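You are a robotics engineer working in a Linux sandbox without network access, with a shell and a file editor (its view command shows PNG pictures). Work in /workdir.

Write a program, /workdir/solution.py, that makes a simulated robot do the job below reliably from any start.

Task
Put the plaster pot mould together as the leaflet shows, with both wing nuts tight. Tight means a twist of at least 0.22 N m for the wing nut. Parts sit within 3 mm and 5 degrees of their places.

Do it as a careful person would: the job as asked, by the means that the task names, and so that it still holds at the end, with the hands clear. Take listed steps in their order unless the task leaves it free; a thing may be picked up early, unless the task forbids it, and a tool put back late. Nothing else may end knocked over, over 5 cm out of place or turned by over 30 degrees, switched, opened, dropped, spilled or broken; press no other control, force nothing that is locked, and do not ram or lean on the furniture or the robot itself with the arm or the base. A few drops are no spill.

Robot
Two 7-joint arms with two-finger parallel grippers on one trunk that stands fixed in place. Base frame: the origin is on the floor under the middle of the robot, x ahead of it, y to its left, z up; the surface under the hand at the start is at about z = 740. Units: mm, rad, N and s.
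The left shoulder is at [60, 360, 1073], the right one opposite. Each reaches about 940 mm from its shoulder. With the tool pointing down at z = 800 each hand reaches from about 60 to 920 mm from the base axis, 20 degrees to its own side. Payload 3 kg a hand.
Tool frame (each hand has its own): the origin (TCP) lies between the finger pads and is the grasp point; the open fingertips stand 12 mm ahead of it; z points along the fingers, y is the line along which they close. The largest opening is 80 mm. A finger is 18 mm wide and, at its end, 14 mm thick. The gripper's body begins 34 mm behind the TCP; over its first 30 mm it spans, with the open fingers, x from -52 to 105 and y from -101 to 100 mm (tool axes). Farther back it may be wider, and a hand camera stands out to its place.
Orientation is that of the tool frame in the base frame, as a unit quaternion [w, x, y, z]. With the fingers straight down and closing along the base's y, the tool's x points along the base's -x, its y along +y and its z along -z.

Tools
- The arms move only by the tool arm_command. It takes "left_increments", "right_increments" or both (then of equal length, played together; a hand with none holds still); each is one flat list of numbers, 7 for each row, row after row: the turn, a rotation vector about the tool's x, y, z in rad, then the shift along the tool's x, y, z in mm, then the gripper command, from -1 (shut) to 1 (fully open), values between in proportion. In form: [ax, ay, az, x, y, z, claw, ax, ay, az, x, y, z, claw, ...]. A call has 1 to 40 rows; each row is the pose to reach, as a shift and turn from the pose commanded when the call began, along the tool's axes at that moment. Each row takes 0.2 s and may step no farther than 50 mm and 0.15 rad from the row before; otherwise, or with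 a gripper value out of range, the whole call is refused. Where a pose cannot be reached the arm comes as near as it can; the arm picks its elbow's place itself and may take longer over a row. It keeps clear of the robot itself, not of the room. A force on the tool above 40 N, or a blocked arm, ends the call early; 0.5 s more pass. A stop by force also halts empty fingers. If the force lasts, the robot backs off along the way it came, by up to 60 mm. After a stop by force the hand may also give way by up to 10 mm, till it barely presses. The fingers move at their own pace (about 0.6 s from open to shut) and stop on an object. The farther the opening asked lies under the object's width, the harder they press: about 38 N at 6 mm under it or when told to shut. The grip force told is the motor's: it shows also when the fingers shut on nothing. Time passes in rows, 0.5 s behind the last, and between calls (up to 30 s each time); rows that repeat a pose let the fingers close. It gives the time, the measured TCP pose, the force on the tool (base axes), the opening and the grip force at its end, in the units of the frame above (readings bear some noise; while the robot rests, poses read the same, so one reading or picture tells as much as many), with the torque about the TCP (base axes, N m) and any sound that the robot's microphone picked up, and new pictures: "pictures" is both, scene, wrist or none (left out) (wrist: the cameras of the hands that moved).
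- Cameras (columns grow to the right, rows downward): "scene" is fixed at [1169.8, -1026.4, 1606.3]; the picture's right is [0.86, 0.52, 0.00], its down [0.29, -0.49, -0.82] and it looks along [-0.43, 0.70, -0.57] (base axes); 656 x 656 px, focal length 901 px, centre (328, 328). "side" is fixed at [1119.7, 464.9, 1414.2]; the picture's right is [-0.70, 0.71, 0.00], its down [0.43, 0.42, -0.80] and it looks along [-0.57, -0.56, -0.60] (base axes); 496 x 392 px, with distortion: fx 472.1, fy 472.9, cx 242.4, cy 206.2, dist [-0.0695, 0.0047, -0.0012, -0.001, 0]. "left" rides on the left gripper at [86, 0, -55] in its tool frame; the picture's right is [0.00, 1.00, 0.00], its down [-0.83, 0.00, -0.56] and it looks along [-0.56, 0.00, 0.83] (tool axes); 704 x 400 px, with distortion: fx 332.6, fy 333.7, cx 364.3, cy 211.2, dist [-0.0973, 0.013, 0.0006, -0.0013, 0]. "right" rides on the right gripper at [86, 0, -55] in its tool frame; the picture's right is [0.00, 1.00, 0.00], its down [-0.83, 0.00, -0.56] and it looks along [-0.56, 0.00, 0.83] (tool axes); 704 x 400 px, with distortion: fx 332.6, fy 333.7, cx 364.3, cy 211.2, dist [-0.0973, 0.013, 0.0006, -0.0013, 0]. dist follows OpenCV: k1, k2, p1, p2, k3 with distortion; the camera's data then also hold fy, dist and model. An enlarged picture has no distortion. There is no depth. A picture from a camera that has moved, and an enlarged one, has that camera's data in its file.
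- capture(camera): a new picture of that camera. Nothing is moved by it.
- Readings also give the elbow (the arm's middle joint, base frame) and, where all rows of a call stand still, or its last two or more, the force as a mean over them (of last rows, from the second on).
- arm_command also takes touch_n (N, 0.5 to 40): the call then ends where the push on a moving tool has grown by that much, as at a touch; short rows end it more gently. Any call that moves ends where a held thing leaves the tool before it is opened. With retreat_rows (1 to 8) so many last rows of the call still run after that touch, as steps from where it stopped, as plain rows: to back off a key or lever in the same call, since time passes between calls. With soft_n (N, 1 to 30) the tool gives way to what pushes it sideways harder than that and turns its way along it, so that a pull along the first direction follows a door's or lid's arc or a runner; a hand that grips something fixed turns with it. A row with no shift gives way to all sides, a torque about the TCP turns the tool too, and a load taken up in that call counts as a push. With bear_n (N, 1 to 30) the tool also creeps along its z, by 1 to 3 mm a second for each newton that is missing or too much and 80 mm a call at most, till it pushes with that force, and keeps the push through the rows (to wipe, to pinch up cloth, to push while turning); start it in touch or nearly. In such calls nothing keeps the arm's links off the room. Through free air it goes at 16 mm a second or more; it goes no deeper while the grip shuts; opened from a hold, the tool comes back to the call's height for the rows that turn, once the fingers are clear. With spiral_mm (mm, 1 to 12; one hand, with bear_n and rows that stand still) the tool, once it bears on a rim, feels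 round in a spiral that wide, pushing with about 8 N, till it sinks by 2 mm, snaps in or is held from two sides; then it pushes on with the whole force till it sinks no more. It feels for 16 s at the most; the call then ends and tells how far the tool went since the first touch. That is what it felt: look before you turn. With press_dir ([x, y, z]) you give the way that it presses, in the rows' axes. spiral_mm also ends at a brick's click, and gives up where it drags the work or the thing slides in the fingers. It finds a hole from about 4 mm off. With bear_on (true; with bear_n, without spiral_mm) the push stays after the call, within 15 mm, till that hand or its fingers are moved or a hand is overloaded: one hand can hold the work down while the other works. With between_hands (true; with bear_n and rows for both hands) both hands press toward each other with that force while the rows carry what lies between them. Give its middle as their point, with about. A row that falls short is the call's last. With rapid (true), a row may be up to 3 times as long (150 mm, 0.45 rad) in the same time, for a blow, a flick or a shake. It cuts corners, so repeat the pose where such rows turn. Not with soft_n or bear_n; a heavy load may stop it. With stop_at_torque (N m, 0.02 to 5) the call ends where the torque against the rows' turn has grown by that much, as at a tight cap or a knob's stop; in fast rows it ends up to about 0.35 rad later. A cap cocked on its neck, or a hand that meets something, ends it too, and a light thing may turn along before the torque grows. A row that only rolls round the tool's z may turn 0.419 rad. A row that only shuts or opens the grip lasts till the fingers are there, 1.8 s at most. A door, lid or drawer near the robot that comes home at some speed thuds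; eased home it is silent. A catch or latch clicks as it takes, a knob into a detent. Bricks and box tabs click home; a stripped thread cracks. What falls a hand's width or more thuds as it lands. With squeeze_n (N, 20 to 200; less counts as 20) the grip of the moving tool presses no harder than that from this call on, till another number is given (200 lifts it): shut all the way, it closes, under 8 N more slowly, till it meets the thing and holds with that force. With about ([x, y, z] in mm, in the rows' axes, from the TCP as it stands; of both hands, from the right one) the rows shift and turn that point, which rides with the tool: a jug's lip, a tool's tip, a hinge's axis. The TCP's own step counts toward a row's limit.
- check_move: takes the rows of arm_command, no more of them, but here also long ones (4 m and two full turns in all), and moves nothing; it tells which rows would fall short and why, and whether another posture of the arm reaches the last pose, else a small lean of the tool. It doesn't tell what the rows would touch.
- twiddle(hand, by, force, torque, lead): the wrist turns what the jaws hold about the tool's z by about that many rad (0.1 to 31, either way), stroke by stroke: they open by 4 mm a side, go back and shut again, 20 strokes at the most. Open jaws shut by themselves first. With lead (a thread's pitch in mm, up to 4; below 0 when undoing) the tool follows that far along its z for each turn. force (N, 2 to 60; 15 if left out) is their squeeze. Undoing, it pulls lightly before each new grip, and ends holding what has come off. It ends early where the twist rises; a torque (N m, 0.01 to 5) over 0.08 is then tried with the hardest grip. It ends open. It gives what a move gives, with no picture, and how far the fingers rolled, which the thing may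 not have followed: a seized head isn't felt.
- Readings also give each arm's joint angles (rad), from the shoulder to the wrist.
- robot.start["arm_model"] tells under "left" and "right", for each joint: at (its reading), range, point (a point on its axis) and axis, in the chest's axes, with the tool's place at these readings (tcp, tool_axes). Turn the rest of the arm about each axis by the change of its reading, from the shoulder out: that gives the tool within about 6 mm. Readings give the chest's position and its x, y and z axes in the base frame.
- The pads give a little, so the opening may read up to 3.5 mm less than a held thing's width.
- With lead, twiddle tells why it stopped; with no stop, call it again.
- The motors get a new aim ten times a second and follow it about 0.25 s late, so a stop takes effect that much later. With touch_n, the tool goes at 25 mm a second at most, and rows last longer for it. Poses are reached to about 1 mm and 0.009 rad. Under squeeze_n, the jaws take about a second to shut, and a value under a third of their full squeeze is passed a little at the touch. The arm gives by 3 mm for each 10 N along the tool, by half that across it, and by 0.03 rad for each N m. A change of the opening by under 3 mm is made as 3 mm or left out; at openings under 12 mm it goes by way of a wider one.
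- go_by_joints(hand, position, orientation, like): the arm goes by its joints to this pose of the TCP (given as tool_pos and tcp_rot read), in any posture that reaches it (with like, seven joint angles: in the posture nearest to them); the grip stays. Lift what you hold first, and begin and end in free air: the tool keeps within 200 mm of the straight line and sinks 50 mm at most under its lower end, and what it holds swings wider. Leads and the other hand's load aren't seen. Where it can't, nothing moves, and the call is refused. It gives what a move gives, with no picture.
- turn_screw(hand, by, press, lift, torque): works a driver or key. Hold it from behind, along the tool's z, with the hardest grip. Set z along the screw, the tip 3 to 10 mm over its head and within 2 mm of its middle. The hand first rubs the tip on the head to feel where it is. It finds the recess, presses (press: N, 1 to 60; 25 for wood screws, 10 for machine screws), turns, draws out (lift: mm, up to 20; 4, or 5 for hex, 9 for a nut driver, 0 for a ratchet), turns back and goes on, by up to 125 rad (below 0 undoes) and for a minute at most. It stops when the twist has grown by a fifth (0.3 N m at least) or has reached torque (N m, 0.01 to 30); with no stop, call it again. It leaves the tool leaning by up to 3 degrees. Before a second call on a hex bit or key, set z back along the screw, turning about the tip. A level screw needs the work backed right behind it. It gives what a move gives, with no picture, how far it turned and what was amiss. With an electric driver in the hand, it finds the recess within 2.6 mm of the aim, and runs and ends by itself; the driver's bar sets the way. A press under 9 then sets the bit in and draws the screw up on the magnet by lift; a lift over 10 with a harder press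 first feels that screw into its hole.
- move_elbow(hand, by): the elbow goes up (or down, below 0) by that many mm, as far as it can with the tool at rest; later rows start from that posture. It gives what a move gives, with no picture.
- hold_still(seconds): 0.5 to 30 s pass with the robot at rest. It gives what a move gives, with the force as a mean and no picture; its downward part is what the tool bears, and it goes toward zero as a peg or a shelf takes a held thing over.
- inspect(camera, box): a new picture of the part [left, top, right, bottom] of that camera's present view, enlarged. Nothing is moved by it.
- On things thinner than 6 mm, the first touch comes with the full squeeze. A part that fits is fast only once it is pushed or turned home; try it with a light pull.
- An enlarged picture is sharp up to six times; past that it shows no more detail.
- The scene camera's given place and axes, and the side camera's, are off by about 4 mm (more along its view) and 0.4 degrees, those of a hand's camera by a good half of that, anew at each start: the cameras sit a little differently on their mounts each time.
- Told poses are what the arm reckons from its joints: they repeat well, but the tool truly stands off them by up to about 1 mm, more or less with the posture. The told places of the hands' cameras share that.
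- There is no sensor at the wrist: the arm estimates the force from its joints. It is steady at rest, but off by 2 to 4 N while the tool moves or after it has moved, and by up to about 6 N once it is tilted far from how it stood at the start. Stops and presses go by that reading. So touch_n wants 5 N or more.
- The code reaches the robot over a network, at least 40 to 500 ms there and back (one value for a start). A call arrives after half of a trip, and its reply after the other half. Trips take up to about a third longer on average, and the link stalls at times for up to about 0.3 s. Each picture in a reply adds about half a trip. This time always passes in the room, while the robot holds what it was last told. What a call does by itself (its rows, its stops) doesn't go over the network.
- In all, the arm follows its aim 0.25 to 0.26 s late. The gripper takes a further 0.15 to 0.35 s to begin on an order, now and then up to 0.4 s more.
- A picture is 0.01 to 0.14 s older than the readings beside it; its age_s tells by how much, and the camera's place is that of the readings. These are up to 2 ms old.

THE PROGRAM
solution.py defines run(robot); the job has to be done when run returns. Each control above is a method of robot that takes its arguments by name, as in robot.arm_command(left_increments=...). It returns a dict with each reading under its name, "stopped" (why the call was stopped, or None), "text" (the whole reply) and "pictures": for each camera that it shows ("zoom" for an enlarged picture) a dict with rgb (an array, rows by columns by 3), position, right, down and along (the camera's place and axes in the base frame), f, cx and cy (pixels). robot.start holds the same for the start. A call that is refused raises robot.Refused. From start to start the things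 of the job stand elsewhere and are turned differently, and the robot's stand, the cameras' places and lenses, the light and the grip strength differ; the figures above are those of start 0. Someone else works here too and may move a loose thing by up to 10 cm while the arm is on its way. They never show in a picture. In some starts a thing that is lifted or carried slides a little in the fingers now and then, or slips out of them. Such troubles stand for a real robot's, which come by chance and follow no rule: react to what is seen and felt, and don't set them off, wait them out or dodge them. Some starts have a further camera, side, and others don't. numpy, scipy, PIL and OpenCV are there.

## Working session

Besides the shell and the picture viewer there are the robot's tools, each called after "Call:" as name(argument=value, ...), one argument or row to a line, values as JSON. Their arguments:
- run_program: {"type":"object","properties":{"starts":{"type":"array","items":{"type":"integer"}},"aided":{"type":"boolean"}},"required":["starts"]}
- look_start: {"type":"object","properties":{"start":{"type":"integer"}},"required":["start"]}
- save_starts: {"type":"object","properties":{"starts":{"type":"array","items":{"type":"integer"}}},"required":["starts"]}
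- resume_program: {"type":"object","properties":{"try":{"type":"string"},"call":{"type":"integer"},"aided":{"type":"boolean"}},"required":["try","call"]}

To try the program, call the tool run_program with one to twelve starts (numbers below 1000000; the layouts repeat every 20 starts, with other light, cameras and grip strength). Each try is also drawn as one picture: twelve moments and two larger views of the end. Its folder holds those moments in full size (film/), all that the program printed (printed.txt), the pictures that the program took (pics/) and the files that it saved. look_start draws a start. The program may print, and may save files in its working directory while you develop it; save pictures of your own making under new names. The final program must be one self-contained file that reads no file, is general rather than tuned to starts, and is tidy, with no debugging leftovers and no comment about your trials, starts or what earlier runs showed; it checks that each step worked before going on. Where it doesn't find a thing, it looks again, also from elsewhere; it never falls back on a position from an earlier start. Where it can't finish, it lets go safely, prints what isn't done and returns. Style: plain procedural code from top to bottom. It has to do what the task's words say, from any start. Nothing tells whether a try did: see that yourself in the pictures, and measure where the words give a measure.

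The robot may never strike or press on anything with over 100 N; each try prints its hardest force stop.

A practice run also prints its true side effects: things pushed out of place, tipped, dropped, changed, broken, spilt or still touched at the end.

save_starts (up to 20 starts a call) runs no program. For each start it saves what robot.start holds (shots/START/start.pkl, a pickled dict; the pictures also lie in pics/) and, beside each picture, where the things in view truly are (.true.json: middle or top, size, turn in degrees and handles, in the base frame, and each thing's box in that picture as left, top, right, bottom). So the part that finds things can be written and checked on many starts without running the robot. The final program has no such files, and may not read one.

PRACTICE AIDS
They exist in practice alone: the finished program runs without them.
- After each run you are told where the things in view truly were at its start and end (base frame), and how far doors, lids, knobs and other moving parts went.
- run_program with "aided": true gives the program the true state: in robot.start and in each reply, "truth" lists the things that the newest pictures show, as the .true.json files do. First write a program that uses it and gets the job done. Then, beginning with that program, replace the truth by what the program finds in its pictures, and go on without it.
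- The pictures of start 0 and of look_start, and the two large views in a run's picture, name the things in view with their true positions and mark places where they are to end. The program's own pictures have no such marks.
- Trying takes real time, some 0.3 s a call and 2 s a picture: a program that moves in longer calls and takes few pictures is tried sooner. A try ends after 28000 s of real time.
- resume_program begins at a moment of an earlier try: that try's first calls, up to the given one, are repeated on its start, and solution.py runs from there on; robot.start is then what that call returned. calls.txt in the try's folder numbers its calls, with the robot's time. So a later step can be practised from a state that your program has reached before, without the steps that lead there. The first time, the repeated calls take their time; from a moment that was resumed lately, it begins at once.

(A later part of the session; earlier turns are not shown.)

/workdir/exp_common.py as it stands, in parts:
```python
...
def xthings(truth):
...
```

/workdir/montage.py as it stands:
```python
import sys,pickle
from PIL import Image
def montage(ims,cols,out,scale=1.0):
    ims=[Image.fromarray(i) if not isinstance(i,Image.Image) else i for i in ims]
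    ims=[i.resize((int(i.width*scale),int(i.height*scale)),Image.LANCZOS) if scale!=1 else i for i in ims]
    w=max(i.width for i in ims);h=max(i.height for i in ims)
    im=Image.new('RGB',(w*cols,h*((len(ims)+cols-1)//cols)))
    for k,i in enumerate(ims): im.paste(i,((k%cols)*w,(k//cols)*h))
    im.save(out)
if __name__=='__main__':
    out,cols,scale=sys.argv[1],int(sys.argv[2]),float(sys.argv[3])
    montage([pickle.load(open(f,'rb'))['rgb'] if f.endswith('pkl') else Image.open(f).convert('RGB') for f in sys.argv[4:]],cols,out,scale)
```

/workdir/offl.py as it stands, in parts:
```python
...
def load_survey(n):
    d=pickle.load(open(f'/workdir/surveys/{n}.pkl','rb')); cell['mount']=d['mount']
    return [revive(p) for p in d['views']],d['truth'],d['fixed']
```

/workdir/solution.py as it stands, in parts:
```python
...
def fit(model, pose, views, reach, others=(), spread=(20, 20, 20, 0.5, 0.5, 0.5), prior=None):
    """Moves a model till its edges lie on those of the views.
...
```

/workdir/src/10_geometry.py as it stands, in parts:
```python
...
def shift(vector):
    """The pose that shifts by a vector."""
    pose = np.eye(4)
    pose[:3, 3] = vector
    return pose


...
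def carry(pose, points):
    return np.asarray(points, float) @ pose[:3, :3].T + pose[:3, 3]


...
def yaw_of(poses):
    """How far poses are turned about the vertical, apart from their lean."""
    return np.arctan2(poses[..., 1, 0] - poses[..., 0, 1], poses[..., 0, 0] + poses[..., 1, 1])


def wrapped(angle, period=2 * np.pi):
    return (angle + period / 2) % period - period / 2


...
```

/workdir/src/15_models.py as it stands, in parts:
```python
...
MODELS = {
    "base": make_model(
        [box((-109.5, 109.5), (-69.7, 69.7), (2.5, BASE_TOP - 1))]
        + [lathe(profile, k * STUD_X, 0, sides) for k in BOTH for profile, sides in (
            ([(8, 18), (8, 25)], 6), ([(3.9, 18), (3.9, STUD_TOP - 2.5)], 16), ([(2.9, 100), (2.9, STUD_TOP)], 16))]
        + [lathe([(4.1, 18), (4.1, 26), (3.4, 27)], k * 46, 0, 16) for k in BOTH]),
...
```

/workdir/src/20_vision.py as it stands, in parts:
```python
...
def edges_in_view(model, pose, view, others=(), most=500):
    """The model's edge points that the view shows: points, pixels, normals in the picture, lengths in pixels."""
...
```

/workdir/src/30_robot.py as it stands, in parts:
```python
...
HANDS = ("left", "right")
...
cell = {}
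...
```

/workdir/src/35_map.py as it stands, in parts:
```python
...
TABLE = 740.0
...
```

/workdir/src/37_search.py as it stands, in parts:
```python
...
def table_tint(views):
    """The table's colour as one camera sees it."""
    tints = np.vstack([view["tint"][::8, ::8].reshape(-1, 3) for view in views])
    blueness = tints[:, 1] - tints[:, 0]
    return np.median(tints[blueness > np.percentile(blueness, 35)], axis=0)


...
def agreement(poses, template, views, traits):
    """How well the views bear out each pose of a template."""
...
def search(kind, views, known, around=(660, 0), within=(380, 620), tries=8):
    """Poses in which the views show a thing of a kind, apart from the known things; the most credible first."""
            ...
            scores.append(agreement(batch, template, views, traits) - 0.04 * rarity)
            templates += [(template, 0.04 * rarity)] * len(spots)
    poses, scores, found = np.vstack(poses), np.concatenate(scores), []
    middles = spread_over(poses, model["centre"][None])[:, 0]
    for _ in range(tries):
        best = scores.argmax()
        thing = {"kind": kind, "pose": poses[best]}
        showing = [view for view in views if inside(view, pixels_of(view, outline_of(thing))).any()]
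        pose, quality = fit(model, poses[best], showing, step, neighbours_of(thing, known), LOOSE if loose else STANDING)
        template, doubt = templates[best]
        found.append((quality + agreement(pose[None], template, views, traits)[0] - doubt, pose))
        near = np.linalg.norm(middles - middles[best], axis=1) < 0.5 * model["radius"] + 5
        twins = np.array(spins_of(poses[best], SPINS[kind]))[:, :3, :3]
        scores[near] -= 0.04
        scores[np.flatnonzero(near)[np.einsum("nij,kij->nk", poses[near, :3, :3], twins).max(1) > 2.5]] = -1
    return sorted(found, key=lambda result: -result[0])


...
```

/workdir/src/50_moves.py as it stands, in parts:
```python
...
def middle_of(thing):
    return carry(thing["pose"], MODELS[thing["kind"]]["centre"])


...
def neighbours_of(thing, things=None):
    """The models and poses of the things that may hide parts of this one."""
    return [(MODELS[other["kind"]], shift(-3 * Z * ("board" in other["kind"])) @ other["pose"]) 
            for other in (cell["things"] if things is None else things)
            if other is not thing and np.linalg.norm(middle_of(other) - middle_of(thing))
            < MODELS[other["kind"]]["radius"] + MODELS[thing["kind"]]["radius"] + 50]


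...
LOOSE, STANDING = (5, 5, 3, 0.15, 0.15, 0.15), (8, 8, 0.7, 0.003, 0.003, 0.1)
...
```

```bash
cd /workdir; cat src/60_nuts.py exp_common.py exp2.py exp5.py t_det.py offl.py
```

```text
# ---------------------------------------------------------------- the wing nuts

PITCH, NUT_GRIP, WINGS_FREE = 1.25, 14.8, 56.0


def seat_of(nut):
    return (cell["base"]["pose"] @ nut["place"])[:3, 3]


def height_of(nut):
    return nut["pose"][2, 3] - seat_of(nut)[2]


def see_nut(hand, nut, lags=(0, 0.2, 0.4)):
    """Measures the height and the turn of a nut on its stud; it may lag behind where it is thought to be."""
    on_stud = shift(seat_of(nut) + Z * height_of(nut))
    view = take_view(hand, carry(on_stud, box((-22, 22), (-22, 22), (0, 22))))
    fits = [fit(MODELS["nut"], on_stud @ turn(Z * (yaw_of(nut["pose"]) + lag)), [view], 2,
                spread=(0.4, 0.4, 2, 0.01, 0.01, 0.15)) for lag in lags]
    pose, quality = max(fits, key=lambda result: result[1])
    if quality > SEEN:
        nut["pose"] = pose
    note("nut", nut, [view], q=quality, high=height_of(nut))
    return quality > SEEN


def stroke_start(hand, nut):
    """The tool pose across the nut's boss from which the wrist has most room to turn it on."""
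    place = shift(seat_of(nut) + Z * (max(height_of(nut), 0) + NUT_GRIP))
    tools = np.array([place @ turn(Z * (yaw_of(nut["pose"]) + k * np.pi)) @ DOWN for k in range(2)])
    return tools[np.abs(HANDED[hand] * rolls_for(hand, tools)[1] - 1.1).argmin()]


def room_to_turn(hand):
    return cell["readings"][hand + " joints allow a turn about the tool's z of"][0]


def regrip_way(hand, nut):
    """Poses and openings that let go of a nut, turn back round it and grip it for the next stroke."""
    here, start = tool_pose(hand), stroke_start(hand, nut)
    rolls = HANDED[hand] * rolls_for(hand, np.array([here, start]))[1]
    back = rolls[0] - rolls[1]
    way = [here, *straight(here, start @ turn(-Z * back)), *rolled(start @ turn(-Z * back), back), start]
    return way + [start] * 2, [WINGS_FREE] * len(way) + [0] * 2


def note_turn(hand, nut, start, angle):
    """Takes it that the nut has followed the hand since this pose, by at most the angle. Gives by how much."""
    turned = angle / 2 + wrapped(yaw_of(start @ DOWN) - yaw_of(tool_pose(hand) @ DOWN) - angle / 2)
    nut["pose"] = shift(-Z * PITCH * turned / (2 * np.pi)) @ nut["pose"] @ turn(-Z * turned)
    return turned


def holds_boss(hand):
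    return 13.5 < opening_of(hand) < 21


def run_down(hand, nut, leave):
    """Turns a nut down its stud in half turns till it is so high above its seat. Tells whether it got there."""
    stalls = 0
    while stalls < 3:
        before = height_of(nut)
        left = (before - leave) / PITCH * 2 * np.pi
        if left < 0.8:
            return True
        strokes = int(np.clip(left // np.pi, 1, 2 if before > 5.5 else 4))
        for _ in range(strokes):
            way, openings = regrip_way(hand, nut)
            start = way[-1]
            angle = min(left, np.pi, HANDED[hand] * rolls_for(hand, start[None])[1][0] + 2.5)
            if stalls:
                stopped = play(hand, way, openings) or play(hand, rolled(start, angle, 0.3), bear_n=5)
            else:
                stroke = rolled(start, angle)
                stopped = play(hand, way + stroke, openings + [0] * len(stroke))
            left -= note_turn(hand, nut, start, angle)
            note("stroke", hand=hand, left=left, s=stopped, room=room_to_turn(hand))
            if stopped or not holds_boss(hand):
                return False
        expected = height_of(nut)
        if not see_nut(hand, nut):
            nut["pose"] = shift(Z * (before - expected)) @ nut["pose"]
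            if not see_nut(hand, nut):
                return False
        stalls = stalls + 1 if height_of(nut) - expected > max(0.5, 0.6 * (before - expected)) else 0
    return False


def start_nut(hand, nut):
    """Sets the held nut on its stud and gives it the first half turn."""
    base = cell["base"]
    spins = np.array(spins_of(shift(seat_of(nut) + Z * (STUD_TOP - NUT_LEVEL)), 24))
    spin = spins[np.abs(HANDED[hand] * rolls_for(hand, spins @ inverse(cell["grasp"]))[1] - 1.4).argmin()]
    relative = inverse(base["pose"]) @ spin
    if not travel(hand, shift(Z * 8) @ spin @ inverse(cell["grasp"])) or not still_held(hand):
        cell["load"] = None
        return False
    measure_load(hand, base, [carry(spin, box((-15, 15), (-15, 15), (-8,)))])
    goal = base["pose"] @ relative @ inverse(cell["grasp"])
    settle_at(hand, shift(Z * 3) @ goal)
    press_to(hand, shift(-Z * 5) @ goal, 5, 2)
    follow_load(hand)
    note("touch", nut, hand=hand, high=height_of(nut))
    here = tool_pose(hand)
    play(hand, [turn_about(seat_of(nut), -Z * np.pi * (i + 1) / 22) @ here for i in range(22)], bear_n=4)
    follow_load(hand)
    cell["load"] = None
    return holds_boss(hand) and see_nut(hand, nut)


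def leave_nut(hand):
    here = tool_pose(hand)
    way = [here, here, *straight(here, shift(Z * 30) @ here, 15)]
    play(hand, way, [WINGS_FREE] * len(way))


def reach_nut(hand, nut):
    """Brings the open fingers down round a nut on its stud."""
    cell["opening"][hand] = WINGS_FREE
    if not travel(hand, shift(Z * 28) @ stroke_start(hand, nut)) or not see_nut(hand, nut, (-0.3, 0, 0.3)):
        return False
    return not glide(hand, stroke_start(hand, nut), step=8)


import pickle,time
np.set_printoptions(precision=2,suppress=True,linewidth=150)
NAMES={'mould base':'base','plaster foot piece':'foot','drain pin':'pin','plaster side piece':'side','pouring plate':'plate','wing nut':'nut'}
def xinit(robot):
    cell.update(robot=robot,readings=dict(robot.start),opening={h:80 for h in HANDS})
    cell['mount']={h:told_mount(h) for h in HANDS}; cell['truth0']=robot.start.get('truth')
def xtruth(kind):
    out=[]
    for t in cell['truth0']:
        if NAMES.get(t['name'])==kind:
            out.append(shift(t['centre'])@turn(Z*np.radians(t['yaw']))@shift(-MODELS[kind]['centre']))
    return out
def lookpose(hand,p,dist,R):
    c=R@cell['mount'][hand]; return shift(np.array(p)-c[:3,3]-c[:3,2]*dist)@R
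def xsave(name,view,items=()):
    im=view['rgb'].copy()
    for m,T in items:
        for p in edges_in_view(m,T,view,[o for o in items if o[1] is not T],most=1500)[1]: cv2.circle(im,(int(round(p[0]*16)),int(round(p[1]*16))),8,(255,0,0),-1,cv2.LINE_AA,4)
    cv2.imwrite(name+'.png',im[...,::-1])
    pickle.dump({k:v for k,v in view.items() if k!='smooth'},open(name+'.pkl','wb'))
def xlook(hand,kind,T,name,reach=4,others=(),**kw):
    m=MODELS[kind]; v=take_view(hand,carry(T,m['corners']),margin=8)
    T2,q=fit(m,T,[v],reach,others,**kw); xsave(name,v,[(m,T2)]); print(name,'q %.2f'%q,T2[:3,3],'lean %.1f'%np.degrees(lean_of(T2)),'yaw %.1f'%np.degrees(np.arctan2(T2[1,0],T2[0,0]))); return T2
def st(hand,msg=''):
    r=cell['readings']; print(msg,'p',np.array(r[hand+'_tool_pos']),'F',force_on(hand),'Tz',r[hand+'_wrist_torque'][2],'gap',opening_of(hand),'gf',r[hand+'_grip_force'],r['stopped'] or '', {k:v for k,v in r.items() if 'sound' in k or 'heard' in k})
def xthings(truth):
    things=[]; cell['clutter']=np.full(MAP_SIZE,TABLE,np.float32)
    for t in truth:
        k=NAMES.get(t['name']) or {'leaflet':'leaflet'}.get(t['name'])
        if t['name']=='ware board': k='block board' if t['size'][0]<210 else 'rail board'
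        if t['name']=='tea towel':
            i,j=(np.array(t['centre'][:2])-MAP_CORNER).astype(int); cell['clutter'][i-100:i+100,j-80:j+80]=798
        if k:
            R=turn(Z*np.radians(t['yaw']))@turn(X*np.radians(t['tilt'] if t['tilt']>20 else 0))
            things.append({'kind':k,'pose':shift(t['centre'])@R@shift(-MODELS[k]['centre'])})
    cell['things']=things; cell.setdefault('grips',{})
def xdesc(m):
    a,b=m['start']@m['grip'],m['end']@m['grip']; L=lambda T:np.degrees(np.arccos(np.clip(-T[2,2],-1,1)))*np.sign(T[2,0]+1e-9)
    return 'c %.1f %s w%.0f g%s pitch %.0f>%.0f roll %.1f>%.1f %s %s lean %.0f'%(m['cost'],m['hand'][0],m['width'],m['grip'][:3,3].round(),L(a),L(b),*rolls_for(m['hand'],np.array([a,b]))[1],'FINAL' if m['final'] else 'stop',m['end'][:3,3].round(),np.degrees(lean_of(m['end'])))
def note(what,thing=None,views=(),**kw):
    n=cell['n']=cell.get('n',0)+1; s='%d %s'%(n,what)
    if thing:
        T=thing['pose']; s+=' %s %s yaw %.1f lean %.1f'%(thing['kind'],T[:3,3],np.degrees(np.arctan2(T[1,0],T[0,0])),np.degrees(lean_of(T)))
        for k,v in enumerate(views):
            if v: xsave('n%03d_%d_%s'%(n,k,thing['kind']),v,[(MODELS[thing['kind']],T)],neighbours_of(thing))
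    h=kw.pop('hand',None)
    if h: r=cell['readings']; s+=' p %s F %s Tz %.2f gap %.1f'%(np.array(r[h+'_tool_pos']),force_on(h),r[h+'_wrist_torque'][2],opening_of(h))
    print(s,*['%s %s'%(k,np.round(v,2) if isinstance(v,(float,np.ndarray)) else v) for k,v in kw.items()])
def xsave(name,view,items=(),others=()):
    im=view['rgb'].copy()
    for m,T in items:
        for p in edges_in_view(m,T,view,others,most=1500)[1]: cv2.circle(im,(int(round(p[0]*16)),int(round(p[1]*16))),8,(255,0,0),-1,cv2.LINE_AA,4)
    cv2.imwrite(name+'.png',im[...,::-1])
    pickle.dump({**{k:v for k,v in view.items() if k not in('smooth','blinds','tint')},'blinds':[b[1] for b in view['blinds']],'pose':items[0][1] if items else None},open(name+'.pkl','wb'))
def xresume(robot):
    pics={h:robot.capture(camera=h) for h in (*HANDS,'scene')}
    robot.start.update(robot.hold_still(seconds=0.5)); robot.start['pictures']={h:pics[h]['pictures'][h] for h in HANDS}
    xinit(robot); seen={}
    for p in pics.values():
        for t in p.get('truth',[]): seen[(t['name'],tuple(t['centre']))]=t
    xthings(list(seen.values())); cell.update(load=None,busy=None)
def xupdate(th):
    c=[t for t in call('capture',camera='scene')['truth'] if NAMES.get(t['name'])==th['kind']]
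    t=min(c,key=lambda t:np.linalg.norm(t['centre']-middle_of(th)))
    th['pose']=shift(t['centre'])@turn(Z*np.radians(t['yaw']))@shift(-MODELS[th['kind']]['centre'])
def run(robot):
    xinit(robot); xthings(robot.start['truth']); cell.update(load=None,busy=None)
    for h in HANDS:
        travel(h,shift([620,HANDED[h]*330,1050])@DOWN@turn(Y*.44)); print('cal %.2f'%calibrate_camera(h)); travel(h,PARKED[h])
    base=[t for t in cell['things'] if t['kind']=='base'][0]
    v=views_of(base); note('base',base,v,q=refit(base,v,4,(5,5,3,.005,.005,.05)))
    foot=[t for t in cell['things'] if t['kind']=='foot'][0]
    for kind,places in PLACES.items():
        for th,place in zip([t for t in cell['things'] if t['kind']==kind],places):
            if kind=='nut': return
            v=views_of(th); note('seen',th,v,q=refit(th,v,4,LOOSE))
            m=first_within_reach(plan_moves(th,likenesses(kind,base['pose']@place))); print(xdesc(m)); h=m['hand']
            if not take(th,m,v): print('take failed'); return
            target=foot if kind in('pin','side') else base
            rel=inverse(target['pose'])@m['end']
            up={'foot':14,'pin':18,'side':14,'plate':30}[kind]
            out=rel@shift(Y*(4 if kind=='side' else 0))
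            travel(h,shift(Z*(up+30))@target['pose']@out@inverse(cell['grasp']))
            near=[carry(m['end'],box((-25,25),(-25,25),(0,))) ]
            measure_load(h,target,near)
            settle_at(h,shift(Z*up)@target['pose']@out@inverse(cell['grasp']))
            measure_load(h,target,near)
            goal=target['pose']@rel@inverse(cell['grasp'])
            if kind=='side': settle_at(h,shift(Z*7)@target['pose']@rel@shift(Y*.7)@inverse(cell['grasp']))
            else: settle_at(h,shift(Z*(up-4))@goal)
            note('over',hand=h)
            s=glide(h,shift(-Z*3)@goal,3,touch_n=7); note('touch',hand=h,high=tool_pose(h)[:3,3]-goal[:3,3],s=s)
            if tool_pose(h)[2,3]-goal[2,3]>1.5:
                r=call('arm_command',**{h+'_increments':rows_through(h,[tool_pose(h)]*2)},bear_n=10,spiral_mm=3,press_dir=[float(x) for x in -tool_pose(h)[2,:3]])
                note('spiral',hand=h,high=tool_pose(h)[:3,3]-goal[:3,3],s=r['stopped']); print(r['text'][-300:])
            follow_load(h); let_go(h)
            v=views_of(th); q=refit(th,v,3,LOOSE); note('placed',th,v,q=q); refit(base,v,2,(2,2,1,.005,.005,.02)); note('base',base); print('   off',(inverse(base['pose']@place)@th['pose'])[:3,3])
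def run(robot):
    xinit(robot); cell.update(load=None,busy='right',things=[],clutter=np.full(MAP_SIZE,1015,np.float32)); views=[]; truth={}
    for h in HANDS:
        P=survey_poses(h); cell['opening'][h]=80; travel(h,P[1]); q=calibrate_camera(h); out=[]
        for T in [P[1],P[0],*P[2:]] if 0 else P:
            v=tile_from(h,T); v['hand']=h; views.append(v); out.append(np.linalg.norm(tool_pose(h)[:3,3]-T[:3,3]))
            for t in cell['readings'].get('truth',[]): truth[(t['name'],tuple(t.get('centre',())))]=t
        print('cal %.2f'%q,np.round(out))
    travel('right',PARKED['right'])
    pics={c:robot.capture(camera=c) for c in robot.start['pictures'] if c not in HANDS}
    for p in pics.values():
        for t in p.get('truth',[]): truth[(t['name'],tuple(t.get('centre',())))]=t
    pickle.dump({'views':[{**{k:x for k,x in v.items() if k not in('smooth','blinds')},'blinds':[b[1] for b in v['blinds']]} for v in views],'truth':list(truth.values()),'fixed':{c:p['pictures'][c] for c,p in pics.items()},'mount':cell['mount']},open('survey.pkl','wb'))
exec(open('/workdir/offl.py').read())
ORDER=['block board','rail board','base','plate','leaflet','foot','side','side','clutter','pin','pin','nut','nut']
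for n in map(int,sys.argv[1:]):
    vs,truth,_=load_survey(n); xthings(truth); T=cell['things']; cell['things']=known=[]; cell['clutter'][:]=TABLE
    cell['tint']={h:table_tint([v for v in vs if v['hand']==h]) for h in HANDS}; t0=time.time(); s=''
    for k in ORDER:
        if k=='clutter': map_clutter(vs); continue
        c=search(k,vs,known,tries=8 if k in PLACES else 4); sc,p=c[0] if k!='leaflet' else max(c,key=lambda r:r[0]+.25*((inverse(r[1])@known[2]['pose'])[1,3]<0))
        m=carry(p,MODELS[k]['centre']); t=min([t for t in T if t['kind']==k],key=lambda t:np.linalg.norm(middle_of(t)-m)); d=np.linalg.norm(middle_of(t)-m)
        ang=lambda p,P:np.degrees(min(np.linalg.norm(rotation_of(inverse(p)@q)) for q in spins_of(P,SPINS[k])))
        a=ang(p,t['pose']); alt=[x for x,q in c if ang(q,p)>35 or np.linalg.norm(q[:3,3]-p[:3,3])>20]
        s+=' %s %.2f(%.2f)'%(k[:2],sc,alt[0] if alt else 0)+('' if d<3.5 and a<14 else '[%.0f/%.0f L%.0f]'%(d,a,np.degrees(lean_of(p))))
        if k!='leaflet' or sc>0: known.append({'kind':k,'pose':p})
    print(n,'%.0fs'%(time.time()-t0),s,flush=True)
    cv2.imwrite('tmp/map%d.png'%n,((heights_of(known)-TABLE).clip(0,120)**.5*23).astype(np.uint8)[100:950])
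    pickle.dump(([{'kind':t['kind'],'pose':t['pose']} for t in known],cell['clutter'].astype(np.float16)),open('surveys/found%d.pkl'%n,'wb'))
"""offline helpers: load library, build things from truth"""
import glob,json,pickle,time,sys
src=''.join(open(f).read() for f in sorted(glob.glob('/workdir/src/*.py')))
exec(src); exec(open('/workdir/exp_common.py').read())
def load_truth(n):
    out={}
    for f in glob.glob(f'/workdir/shots/{n}/pics/*.true.json'):
        t=json.load(open(f)); t=t if isinstance(t,list) else t.get('things',t)
        for x in t: out[(x['name'],tuple(x['centre']))]=x
    return list(out.values())
def revive(p):
    v={**p,**{k:x for k,x in make_view({'rgb':p['rgb'],'f':0,'cx':0,'cy':0},None).items() if k in('smooth','tint')}}; v['blinds']=[(FINGER,b) for b in p['blinds']]; return v
def loadview(f): return revive(pickle.load(open(f,'rb')))
def load_survey(n):
    d=pickle.load(open(f'/workdir/surveys/{n}.pkl','rb')); cell['mount']=d['mount']
    return [revive(p) for p in d['views']],d['truth'],d['fixed']
```

```bash
cd /workdir; cat t_d2.py; cat tmp/layouts.txt | head -60; python3 - <<'E'
import pickle,numpy as np
for n in range(20):
    d=pickle.load(open(f'surveys/{n}.pkl','rb'))
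    print(n,[(t['name'][:7],np.round(t['centre'][:2]).astype(int).tolist(),round(t['yaw']),t['size'][0]) for t in d['truth'] if t['name'] in('ware board','leaflet','mould base')], list(d['fixed']))
E
```

```text
exec(open('/workdir/offl.py').read())
from montage import montage
ims=[]
for n,idx in ((7,(2,3)),(16,(8,9)),(15,(3,9))):
    vs,truth,_=load_survey(n); xthings(truth); T=cell['things']; F,cl=pickle.load(open('surveys/found%d.pkl'%n,'rb'))
    cell['tint']={h:table_tint([v for v in vs if v['hand']==h]) for h in HANDS}
    L=[t for t in T if t['kind']=='leaflet']; f=[t for t in F if t['kind']=='leaflet'][0]; print(n,[middle_of(f)-middle_of(t) for t in L])
    for i in idx:
        v=vs[i]; im=v['rgb'].copy()
        for things,col in ((T,(0,255,0)),(F,(255,0,0))):
            for t in things:
                if t['kind'] in('leaflet','side','plate'):
                    for p in edges_in_view(MODELS[t['kind']],t['pose'],v,most=1500)[1]: cv2.circle(im,(int(p[0]),int(p[1])),1,col,-1)
        ims.append(im)
        if n==7: ims.append(np.dstack([(resemblance(v,'side')*255).astype(np.uint8)]*3))
montage(ims,2,'tmp/m.png',0.9)
===== 0 ['scene', 'right', 'left', 'side'] [508.7, 204.2, 1081.2] [528.9, -354.1, 1061.4] [-0.1, 0.1, 1072.9] [1.0, 0.0, 0.0] [ 1169.8 -1026.4  1606.3] (656, 656, 3) (400, 704, 3) 332.6
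   mould base [640.0, -78.0, 794.0] [220.0, 140.0, 108.0] -5.0 0 [740.0, 848.0]
   plaster foot piece [593.0, -438.0, 763.0] [116.0, 58.0, 28.0] -101.0 0 [749.0, 777.0]
   drain pin [487.0, -309.0, 764.0] [12.0, 12.0, 30.0] 93.0 0 [749.0, 779.0]
   plaster side piece [476.0, -396.0, 774.0] [116.0, 29.0, 52.0] 59.0 10 [740.0, 808.0]
   drain pin [549.0, -211.0, 746.0] [12.0, 12.0, 30.0] 6.0 91 [737.0, 755.0]
   plaster side piece [760.0, 119.0, 754.0] [116.0, 29.0, 52.0] 94.0 90 [740.0, 769.0]
   pouring plate [515.0, 160.0, 767.0] [192.0, 58.0, 12.0] 90.0 0 [761.0, 773.0]
   wing nut [609.0, 124.0, 760.0] [43.0, 19.0, 22.0] -103.0 0 [749.0, 771.0]
   wing nut [593.0, 232.0, 760.0] [43.0, 19.0, 22.0] 133.0 0 [749.0, 771.0]
   ware board [601.0, -340.0, 752.0] [200.0, 240.0, 24.0] 95.0 0 [740.0, 763.0]
   ware board [590.0, 160.0, 750.0] [220.0, 240.0, 21.0] 90.0 0 [740.0, 761.0]
   leaflet [344.0, -80.0, 873.0] [420.0, 193.0, 265.0] 90.0 0 [740.0, 1005.0]
   tea towel [617.0, 454.0, 758.0] None None None None
===== 1 ['scene', 'right', 'left', 'side'] [598.0, 262.9, 994.3] [487.8, -179.6, 1077.8] [0.1, -0.1, 1073.0] [1.0, -0.0002, 0.0] [1356.2 -766.4 2225.5] (656, 656, 3) (400, 704, 3) 332.6
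   mould base [630.0, 0.0, 794.0] [220.0, 140.0, 108.0] 89.0 0 [740.0, 848.0]
   plaster foot piece [594.0, -240.0, 763.0] [116.0, 58.0, 28.0] 89.0 0 [749.0, 777.0]
   drain pin [637.0, -361.0, 755.0] [12.0, 12.0, 30.0] -99.0 0 [740.0, 770.0]
   plaster side piece [488.0, -269.0, 775.0] [116.0, 29.0, 52.0] -100.0 0 [749.0, 801.0]
   drain pin [714.0, -332.0, 755.0] [12.0, 12.0, 30.0] 25.0 0 [740.0, 770.0]
   plaster side piece [611.0, 288.0, 775.0] [116.0, 29.0, 52.0] 98.0 0 [749.0, 801.0]
   pouring plate [531.0, 277.0, 767.0] [192.0, 58.0, 12.0] 98.0 0 [761.0, 773.0]
   wing nut [674.0, 215.0, 760.0] [43.0, 19.0, 22.0] -156.0 0 [749.0, 771.0]
   wing nut [667.0, 275.0, 760.0] [43.0, 19.0, 22.0] -109.0 0 [749.0, 771.0]
   ware board [606.0, 288.0, 750.0] [220.0, 240.0, 21.0] 98.0 0 [740.0, 761.0]
   leaflet [316.0, -41.0, 873.0] [420.0, 193.0, 265.0] 91.0 0 [740.0, 1005.0]
   ware board [589.0, -240.0, 752.0] [200.0, 240.0, 24.0] 89.0 0 [740.0, 763.0]
   tea towel [617.0, 554.0, 758.0] None None None None
===== 2 ['scene', 'right', 'left', 'side'] [412.7, 309.8, 1043.0] [540.9, -148.4, 1043.6] [-0.1, -0.1, 1073.0] [1.0, 0.0004, 0.0] [ 164.2  729.5 1935.7] (656, 656, 3) (400, 704, 3) 332.6
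   mould base [631.0, 170.0, 794.0] [220.0, 140.0, 108.0] 14.0 0 [740.0, 848.0]
   plaster foot piece [698.0, 391.0, 763.0] [116.0, 58.0, 28.0] -88.0 0 [749.0, 777.0]
   drain pin [571.0, 296.0, 746.0] [12.0, 12.0, 30.0] 80.0 91 [738.0, 754.0]
   plaster side piece [825.0, 478.0, 774.0] [116.0, 29.0, 52.0] -115.0 13 [740.0, 809.0]
   drain pin [654.0, 472.0, 764.0] [12.0, 12.0, 30.0] 62.0 0 [749.0, 779.0]
   plaster side piece [673.0, -47.0, 775.0] [116.0, 29.0, 52.0] 53.0 0 [749.0, 801.0]
   pouring plate [774.0, -108.0, 767.0] [192.0, 58.0, 12.0] -92.0 0 [761.0, 773.0]
   wing nut [620.0, -237.0, 748.0] [43.0, 19.0, 22.0] 0.0 97 [732.0, 763.0]
   wing nut [554.0, -113.0, 748.0] [43.0, 19.0, 22.0] 86.0 97 [732.0, 763.0]
   ware board [699.0, -105.0, 750.0] [220.0, 240.0, 21.0] -92.0 0 [740.0, 761.0]
   tea towel [683.0, -404.0, 758.0] None None None None
   ware board [703.0, 392.0, 752.0] [200.0, 240.0, 24.0] -88.0 0 [740.0, 763.0]
===== 3 ['scene', 'right', 'left', 'side'] [489.9, 242.9, 1019.6] [599.1, -261.2, 1061.8] [-0.1, -0.0, 1073.0] [1.0, 0.0004, 0.0] [1215.3  364.9 1470.4] (656, 656, 3) (400, 704, 3) 332.6
   mould base [643.0, 30.0, 794.0] [220.0, 140.0, 108.0] 20.0 0 [740.0, 848.0]
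   plaster foot piece [657.0, 287.0, 763.0] [116.0, 58.0, 28.0] -87.0 0 [749.0, 777.0]
   drain pin [646.0, 416.0, 746.0] [12.0, 12.0, 30.0] -170.0 91 [738.0, 754.0]
   plaster side piece [536.0, 207.0, 774.0] [116.0, 29.0, 52.0] 125.0 11 [740.0, 807.0]
   drain pin [717.0, 196.0, 764.0] [12.0, 12.0, 30.0] -127.0 0 [749.0, 779.0]
   plaster side piece [612.0, -189.0, 775.0] [116.0, 29.0, 52.0] 47.0 0 [749.0, 801.0]
   pouring plate [722.0, -222.0, 767.0] [192.0, 58.0, 12.0] -91.0 0 [761.0, 773.0]
   wing nut [532.0, -240.0, 760.0] [43.0, 19.0, 22.0] 169.0 0 [749.0, 771.0]
   wing nut [573.0, -353.0, 748.0] [43.0, 19.0, 22.0] -179.0 97 [732.0, 763.0]
   ware board [647.0, -221.0, 750.0] [220.0, 240.0, 21.0] -91.0 0 [740.0, 761.0]
   ware board [662.0, 287.0, 752.0] [200.0, 240.0, 24.0] -87.0 0 [740.0, 763.0]
   tea towel [633.0, -504.0, 758.0] None None None None
===== 4 ['scene', 'right', 'left', 'side'] [575.4, 306.4, 1062.8] [604.0, -222.9, 1025.3] [-0.1, -0.1, 1073.1] [1.0, 0.0, 0.0] [ 803.   711.3 1478.5] (656, 656, 3) (400, 704, 3) 332.6
   mould base [656.0, 71.0, 794.0] [220.0, 140.0, 108.0] 11.0 0 [740.0, 848.0]
   plaster foot piece [649.0, 396.0, 763.0] [116.0, 58.0, 28.0] -47.0 0 [749.0, 777.0]
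   drain pin [554.0, 365.0, 764.0] [12.0, 12.0, 30.0] 10.0 0 [749.0, 779.0]
   plaster side piece [762.0, 374.0, 775.0] [116.0, 29.0, 52.0] -113.0 0 [749.0, 801.0]
   drain pin [529.0, 256.0, 755.0] [12.0, 12.0, 30.0] -146.0 0 [740.0, 770.0]
0 [('mould b', [640, -78], -5, 220.0), ('ware bo', [601, -340], 95, 200.0), ('ware bo', [590, 160], 90, 220.0), ('leaflet', [344, -80], 90, 420.0), ('leaflet', [421, 830], 90, 420.0)] ['scene', 'side']
1 [('mould b', [630, 0], 89, 220.0), ('ware bo', [606, 288], 98, 220.0), ('ware bo', [589, -240], 89, 200.0), ('leaflet', [316, -41], 91, 420.0)] ['scene', 'side']
2 [('mould b', [631, 170], 14, 220.0), ('ware bo', [703, 392], -88, 200.0), ('leaflet', [956, 68], -91, 420.0), ('ware bo', [699, -105], -92, 220.0)] ['scene', 'side']
3 [('mould b', [643, 30], 20, 220.0), ('ware bo', [662, 287], -87, 200.0), ('leaflet', [913, 71], -91, 420.0), ('ware bo', [647, -221], -91, 220.0)] ['scene', 'side']
4 [('mould b', [656, 71], 11, 220.0), ('ware bo', [660, 300], -90, 200.0), ('leaflet', [924, -20], -92, 420.0), ('ware bo', [648, -185], -78, 220.0)] ['scene', 'side']
5 [('mould b', [650, 60], -37, 220.0), ('ware bo', [660, 300], -90, 200.0), ('leaflet', [928, 2], -88, 420.0), ('ware bo', [659, -201], -91, 220.0)] ['scene', 'side']
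6 [('mould b', [649, 134], 14, 220.0), ('ware bo', [709, 404], -87, 200.0), ('leaflet', [958, 208], -91, 420.0), ('ware bo', [710, -110], -90, 220.0)] ['scene', 'side']
7 [('mould b', [668, 85], -21, 220.0), ('ware bo', [710, 356], -87, 200.0), ('leaflet', [966, 51], -91, 420.0), ('ware bo', [710, -160], -90, 220.0)] ['scene', 'side']
8 [('mould b', [741, 43], -161, 220.0), ('ware bo', [753, 308], -88, 200.0), ('leaflet', [1016, 23], -92, 420.0), ('ware bo', [749, -210], -94, 220.0)] ['scene', 'side']
9 [('mould b', [610, 20], 151, 220.0), ('ware bo', [662, 289], -93, 200.0), ('leaflet', [912, 20], -87, 420.0), ('ware bo', [650, -229], -92, 220.0)] ['scene', 'side']
10 [('mould b', [707, 32], -5, 220.0), ('ware bo', [703, 291], -93, 200.0), ('leaflet', [964, 27], -93, 420.0), ('ware bo', [706, -224], -88, 220.0)] ['scene', 'side']
11 [('mould b', [633, 39], -150, 220.0), ('ware bo', [645, 289], -92, 200.0), ('leaflet', [911, 46], -87, 420.0), ('ware bo', [663, -215], -91, 220.0)] ['scene', 'side']
12 [('mould b', [656, -3], -75, 220.0), ('ware bo', [663, 259], -89, 200.0), ('leaflet', [919, 77], -90, 420.0), ('ware bo', [660, -260], -90, 220.0)] ['scene', 'side']
13 [('mould b', [600, -9], -15, 220.0), ('ware bo', [590, 260], 90, 220.0), ('ware bo', [590, -250], 90, 200.0), ('leaflet', [342, 53], 93, 420.0)] ['scene', 'side']
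14 [('mould b', [647, -11], 5, 220.0), ('ware bo', [651, 308], -91, 200.0), ('leaflet', [929, 7], -92, 420.0), ('ware bo', [656, -226], -86, 220.0)] ['scene', 'side']
15 [('mould b', [665, -27], -180, 220.0), ('ware bo', [644, 244], -85, 200.0), ('leaflet', [900, -20], -90, 420.0), ('ware bo', [660, -260], -90, 220.0)] ['scene', 'side']
16 [('mould b', [691, 52], -30, 220.0), ('ware bo', [710, 300], -90, 200.0), ('leaflet', [956, 24], -86, 420.0), ('ware bo', [710, -210], -90, 220.0)] ['scene', 'side']
17 [('mould b', [666, 134], -88, 220.0), ('ware bo', [660, 400], -90, 200.0), ('leaflet', [899, 265], -91, 420.0), ('ware bo', [660, -110], -90, 220.0), ('leaflet', [829, -780], -90, 420.0)] ['scene', 'side']
18 [('mould b', [709, -14], -166, 220.0), ('ware bo', [690, 260], 90, 220.0), ('leaflet', [436, 82], 90, 420.0), ('ware bo', [690, -250], 90, 200.0)] ['scene', 'side']
19 [('mould b', [693, 3], 147, 220.0), ('ware bo', [710, 250], -90, 200.0), ('leaflet', [978, -69], -91, 420.0), ('ware bo', [710, -260], -90, 220.0)] ['scene', 'side']
```

```bash
cd /workdir; cat > t_d3.py <<'E'
exec(open('/workdir/offl.py').read())
for n in map(int,sys.argv[1:]):
    vs,truth,_=load_survey(n); xthings(truth); T=cell['things']; cell['things']=known=[]; cell['clutter'][:]=TABLE
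    cell['tint']={h:table_tint([v for v in vs if v['hand']==h]) for h in HANDS}
    for k in ('block board','rail board'):
        c=search(k,vs,known,tries=6); t=[t for t in T if t['kind']==k][0]
        print(n,k,[(round(float(s),2),np.round(carry(p,MODELS[k]['centre'])-middle_of(t))[:2].astype(int).tolist(),round(np.degrees(wrapped(yaw_of(p)-yaw_of(t['pose']))))) for s,p in c])
E
export OMP_NUM_THREADS=1; (python3 t_d3.py 14 6 0 & python3 t_d3.py 15 13 1; wait)
```

```text
14 block board [(1.46, [3, -524], -175), (1.08, [-61, 0], -179), (0.99, [-56, 0], 1), (0.98, [58, -1], 1), (0.98, [-17, -524], -85), (0.93, [-64, -529], 5)]
14 rail board [(1.67, [-1, 0], 0), (1.08, [-12, 10], -90), (0.95, [5, 555], -94), (0.84, [-66, 1], 94), (0.77, [-8, 100], 0), (0.76, [-144, -10], -180)]
6 block board [(1.68, [1, -1], 0), (1.28, [1, -505], 177), (1.21, [31, 1], 180), (1.19, [1, -505], -3), (0.81, [-69, -532], 1), (0.65, [-9, -600], -164)]
6 rail board [(1.54, [0, -1], 0), (1.17, [-1, 523], -177), (1.07, [-64, -1], -180), (1.04, [-10, -1], -90), (0.97, [-10, -1], 90), (0.66, [-2, 105], 32)]
0 block board [(1.86, [-1, 2], 0), (1.32, [-10, 491], 175), (1.1, [-31, -1], 180), (1.04, [20, -17], -90), (0.99, [67, 491], -5), (0.68, [37, 399], -97)]
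0 rail board [(1.55, [1, 1], 0), (1.05, [78, 1], -180), (0.98, [21, -518], 95), (0.94, [21, -518], -85), (0.93, [11, -1], 90), (0.76, [27, -3], -80)]
15 block board [(1.39, [16, -512], 175), (1.0, [-52, -512], -5), (1.0, [-61, -7], 180), (0.95, [-56, -6], 0), (0.75, [17, -592], 175), (0.72, [66, -405], -95)]
15 rail board [(1.64, [1, 2], 0), (0.99, [-67, 1], -180), (0.86, [-63, 5], 94), (0.76, [-6, -61], 85), (0.71, [-62, 10], -93), (0.61, [-73, 500], 7)]
13 block board [(1.62, [-1, 0], 0), (1.42, [1, 500], 180), (1.19, [-1, 0], 180), (0.8, [83, 500], 0), (0.65, [55, 415], -15), (0.55, [14, 601], -169)]
13 rail board [(1.61, [1, -1], 0), (1.16, [-1, -499], 0), (1.11, [10, 9], 90), (1.04, [-1, -499], 180), (0.81, [-48, -489], -90), (0.74, [65, 0], -93)]
1 block board [(1.84, [0, 1], 0), (1.49, [0, 1], 180), (1.34, [16, 538], -171), (0.9, [-4, 536], -81), (0.74, [99, 530], 9), (0.72, [21, 68], 90)]
1 rail board [(1.65, [0, 0], 0), (1.04, [8, 12], 90), (1.02, [-17, -517], 171), (0.95, [-17, -517], -9), (0.89, [8, 6], -90), (0.67, [-8, 122], 90)]
```

```bash
cd /workdir; cat > t_d2.py <<'E'
exec(open('/workdir/offl.py').read())
from montage import montage
ims=[]
for n,idx in ((6,(2,3,4,9)),(13,(0,5,6,11))):
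    vs,truth,fx=load_survey(n); xthings(truth); T=cell['things']; F,cl=pickle.load(open('surveys/found%d.pkl'%n,'rb'))
    cell['tint']={h:table_tint([v for v in vs if v['hand']==h]) for h in HANDS}
    for i in idx:
        v=vs[i]; im=v['rgb'].copy()
        for things,col in ((T,(0,255,0)),(F,(255,0,0))):
            for t in things:
                if t['kind'] in('leaflet',):
                    for p in edges_in_view(MODELS[t['kind']],t['pose'],v,most=1500)[1]: cv2.circle(im,(int(p[0]),int(p[1])),2,col,-1)
        ims.append(im)
montage(ims,2,'tmp/m.png',0.7)
E
python3 t_d2.py
```

```text
(no output)
```

View /workdir/tmp/m.png

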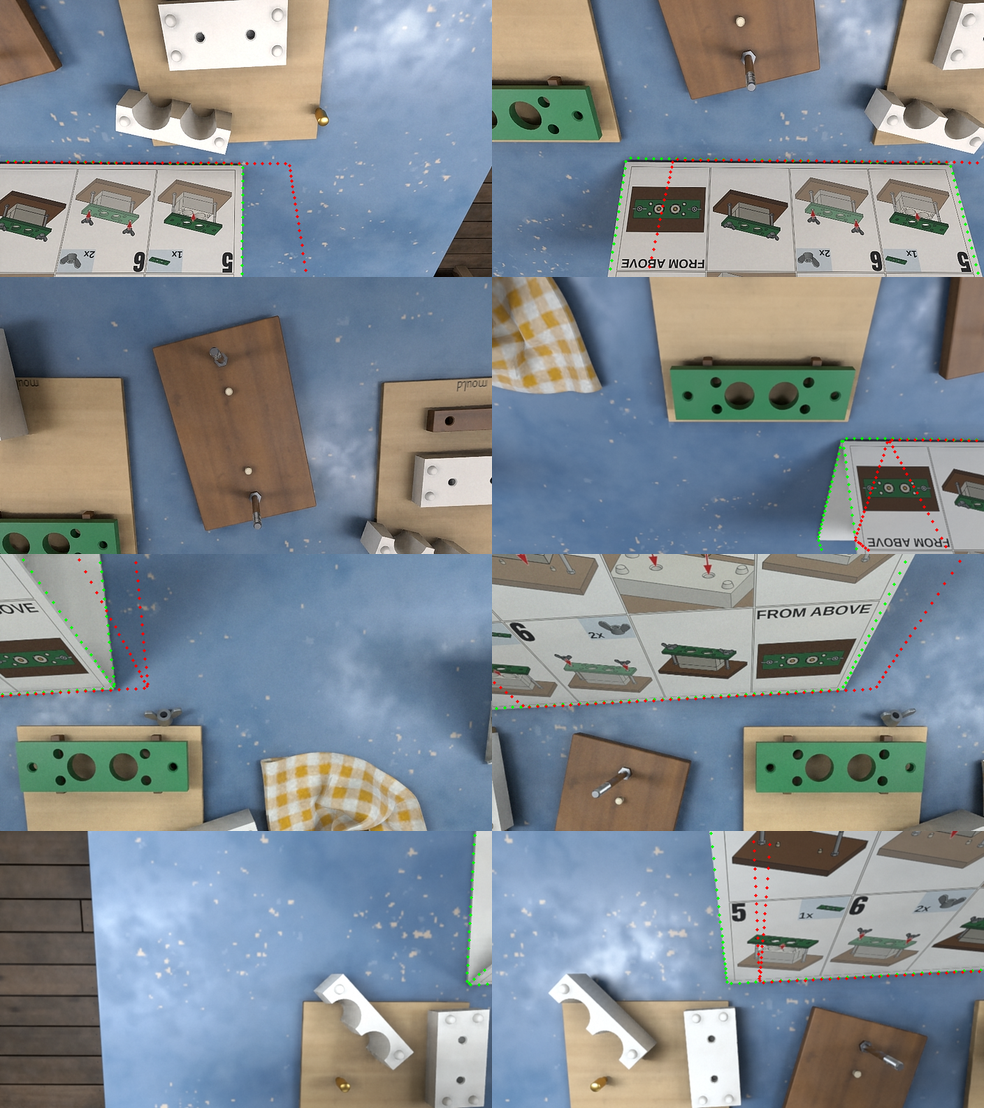

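```bash
cd /workdir; python3 - <<'E'
p='src/37_search.py'; s=open(p).read()
old=s[s.index("        pose, quality = fit(model, poses[best], showing"):s.index("        found.append((quality")]
new='''        template, doubt = templates[best]
        pose, quality = fit(model, poses[best], showing, step, neighbours_of(thing, known), LOOSE if loose else STANDING)
        if not loose:
            slid = np.array([pose @ shift([x, y, 0]) for x in range(-80, 81, 8) for y in range(-80, 81, 8)])
            pose, quality = fit(model, slid[agreement(slid, template, views, traits).argmax()], showing, 8,
                                neighbours_of(thing, known), STANDING)
'''
s=s.replace(old,new); open(p,'w').write(s)
p='t_det.py'; s=open(p).read(); s=s.replace("['block board','rail board',","['rail board','block board',"); open(p,'w').write(s)
E
export OMP_NUM_THREADS=1; (python3 t_det.py 6 14 0 2 4 8 10 12 16 18 > tmp/a.txt 2>&1 & python3 t_det.py 13 15 1 3 5 7 9 11 17 19 > tmp/b.txt 2>&1; wait); cat tmp/a.txt tmp/b.txt | sort -n
```

```text
0 49s  ra 1.56(1.05) bl 1.86(1.15) ba 1.60(0.77) pl 1.72(0.57) le 1.07(0.79) fo 1.89(1.08) si 1.78(1.74) si 1.74(1.04)[4/5 L5] pi 1.19(1.11) pi 1.11(0.95)[2/176 L91] nu 1.44(1.12) nu 1.06(0.96)[4/10 L0]
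1 48s  ra 1.66(1.04) bl 1.84(1.50) ba 1.90(0.72) pl 1.96(0.73) le 1.38(0.98) fo 1.84(1.12) si 1.86(1.84) si 1.84(1.10) pi 1.40(1.37) pi 1.37(0.88) nu 1.43(1.43) nu 1.43(1.03)
2 48s  ra 1.57(1.32) bl 1.93(1.24) ba 1.84(1.03) pl 1.79(0.60) le 1.13(0.92) fo 1.87(1.14) si 1.78(1.74) si 1.74(1.14) pi 1.09(1.00) pi 1.00(0.89) nu 1.34(1.31)[1/166 L97] nu 1.31(0.88)
3 49s  ra 1.64(1.16) bl 1.79(1.07) ba 1.87(1.05) pl 1.98(0.76) le 1.30(1.02) fo 1.92(1.03) si 1.91(1.83) si 1.83(1.08) pi 1.37(1.04) pi 1.04(0.91) nu 1.44(1.29) nu 1.29(0.82)[0/167 L96]
4 49s  ra 1.56(1.02) bl 1.71(1.27) ba 1.82(0.87) pl 1.95(0.85) le 1.31(1.19) fo 1.99(1.19) si 1.98(1.88) si 1.88(1.15) pi 1.41(1.30) pi 1.30(0.85) nu 1.48(1.46) nu 1.46(1.09)
5 51s  ra 1.64(0.99) bl 1.64(1.37) ba 1.81(0.84) pl 1.94(0.71) le 1.24(1.23) fo 1.87(1.24) si 2.01(1.84) si 1.84(1.07) pi 1.37(1.26) pi 1.26(0.80) nu 1.46(1.38) nu 1.38(0.98)
6 48s  ra 1.54(1.17) bl 1.69(1.22) ba 1.86(0.84) pl 1.84(0.63) le 1.15(0.49)[61/180 L0] fo 1.86(1.09) si 1.85(1.78) si 1.78(1.12) pi 1.30(1.28) pi 1.28(0.82) nu 1.33(1.31) nu 1.31(0.85)
7 51s  ra 1.61(1.30) bl 1.78(1.65) ba 1.70(0.82) pl 1.83(0.57) le 1.28(1.32) fo 1.81(1.48) si 1.90(1.80) si 1.80(0.98) pi 1.11(0.98) pi 0.98(0.90) nu 1.29(1.09) nu 1.09(0.83)[2/140 L99]
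8 47s  ra 1.64(1.19) bl 1.74(1.63) ba 1.74(1.17) pl 1.85(0.77) le 1.46(1.09) fo 1.74(1.25) si 1.88(1.69) si 1.69(1.24) pi 1.30(1.19) pi 1.19(0.87) nu 1.41(1.37) nu 1.37(1.11)
9 50s  ra 1.61(1.15) bl 1.73(1.55) ba 1.70(1.10) pl 1.81(0.71) le 1.31(1.03) fo 1.93(1.21) si 1.93(1.85) si 1.85(1.05) pi 1.42(1.26) pi 1.26(0.91) nu 1.47(1.35) nu 1.35(1.03)
10 50s  ra 1.60(1.11) bl 1.81(1.20) ba 1.74(1.26) pl 1.84(0.63) le 1.28(1.24) fo 1.88(1.09) si 1.86(1.75) si 1.75(0.94) pi 1.27(1.22) pi 1.22(0.74) nu 1.44(1.40) nu 1.40(1.06)
11 48s  ra 1.69(0.98) bl 1.83(1.60) ba 1.85(0.83) pl 1.91(0.73) le 1.25(1.20) fo 1.95(1.19) si 1.96(1.78) si 1.78(0.94) pi 1.41(1.30) pi 1.30(0.80) nu 1.49(1.14) nu 1.14(1.02)
12 47s  ra 1.53(1.08) bl 1.78(1.03) ba 1.85(0.80) pl 1.99(0.79) le 1.21(0.97) fo 1.94(1.15) si 1.95(1.91) si 1.91(1.09) pi 1.25(1.22) pi 1.22(0.73) nu 1.42(1.24) nu 1.24(0.76)
13 48s  ra 1.61(1.16) bl 1.62(1.20) ba 1.74(1.19) pl 1.95(0.64) le 1.18(0.73) fo 1.93(1.28) si 1.90(1.89) si 1.89(0.91) pi 1.34(1.16) pi 1.16(0.88) nu 1.43(1.09) nu 0.88(0.75)[1/54 L41]
14 48s  ra 1.68(1.08) bl 1.76(1.60) ba 1.80(0.78) pl 1.93(0.72) le 1.30(1.26) fo 1.98(1.25) si 1.91(1.79) si 1.79(0.99) pi 1.35(1.33) pi 1.33(0.90) nu 1.43(1.42)[2/164 L99] nu 1.42(1.12)
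15 48s  ra 1.64(0.99) bl 1.72(1.51) ba 1.74(0.96) pl 1.90(0.76) le 1.44(1.23) fo 1.88(1.25) si 1.83(1.72) si 1.72(0.93) pi 1.34(1.27) pi 1.27(0.90) nu 1.34(1.32) nu 1.32(1.04)
16 52s  ra 1.61(1.46) bl 1.78(1.68) ba 1.88(1.16) pl 1.91(0.70) le 1.25(1.27) fo 1.79(1.09) si 2.00(1.91) si 1.91(1.29) pi 1.32(1.16) pi 1.16(0.83) nu 1.44(1.42) nu 1.42(1.14)
17 51s  ra 1.61(0.97) bl 1.74(1.06) ba 1.77(0.85) pl 1.80(0.61) le 1.32(1.23)[4/0 L0] fo 1.97(1.15) si 1.96(1.55) si 1.55(1.12) pi 1.22(1.21) pi 1.21(1.03) nu 1.38(1.22) nu 1.22(0.90)
18 50s  ra 1.75(1.20) bl 1.82(1.66) ba 1.81(0.86) pl 1.94(0.78) le 1.29(0.94) fo 1.73(1.33) si 1.92(1.84) si 1.84(1.18) pi 1.22(1.16) pi 1.16(0.79) nu 1.52(1.36) nu 1.36(1.05)
19 48s  ra 1.58(1.29) bl 1.73(1.44)[4/0 L0] ba 1.89(1.16) pl 1.83(0.64) le 1.27(1.04) fo 1.91(1.12) si 1.89(1.75) si 1.75(1.14) pi 1.32(1.30) pi 1.30(0.81) nu 1.38(1.32) nu 1.32(1.04)
```

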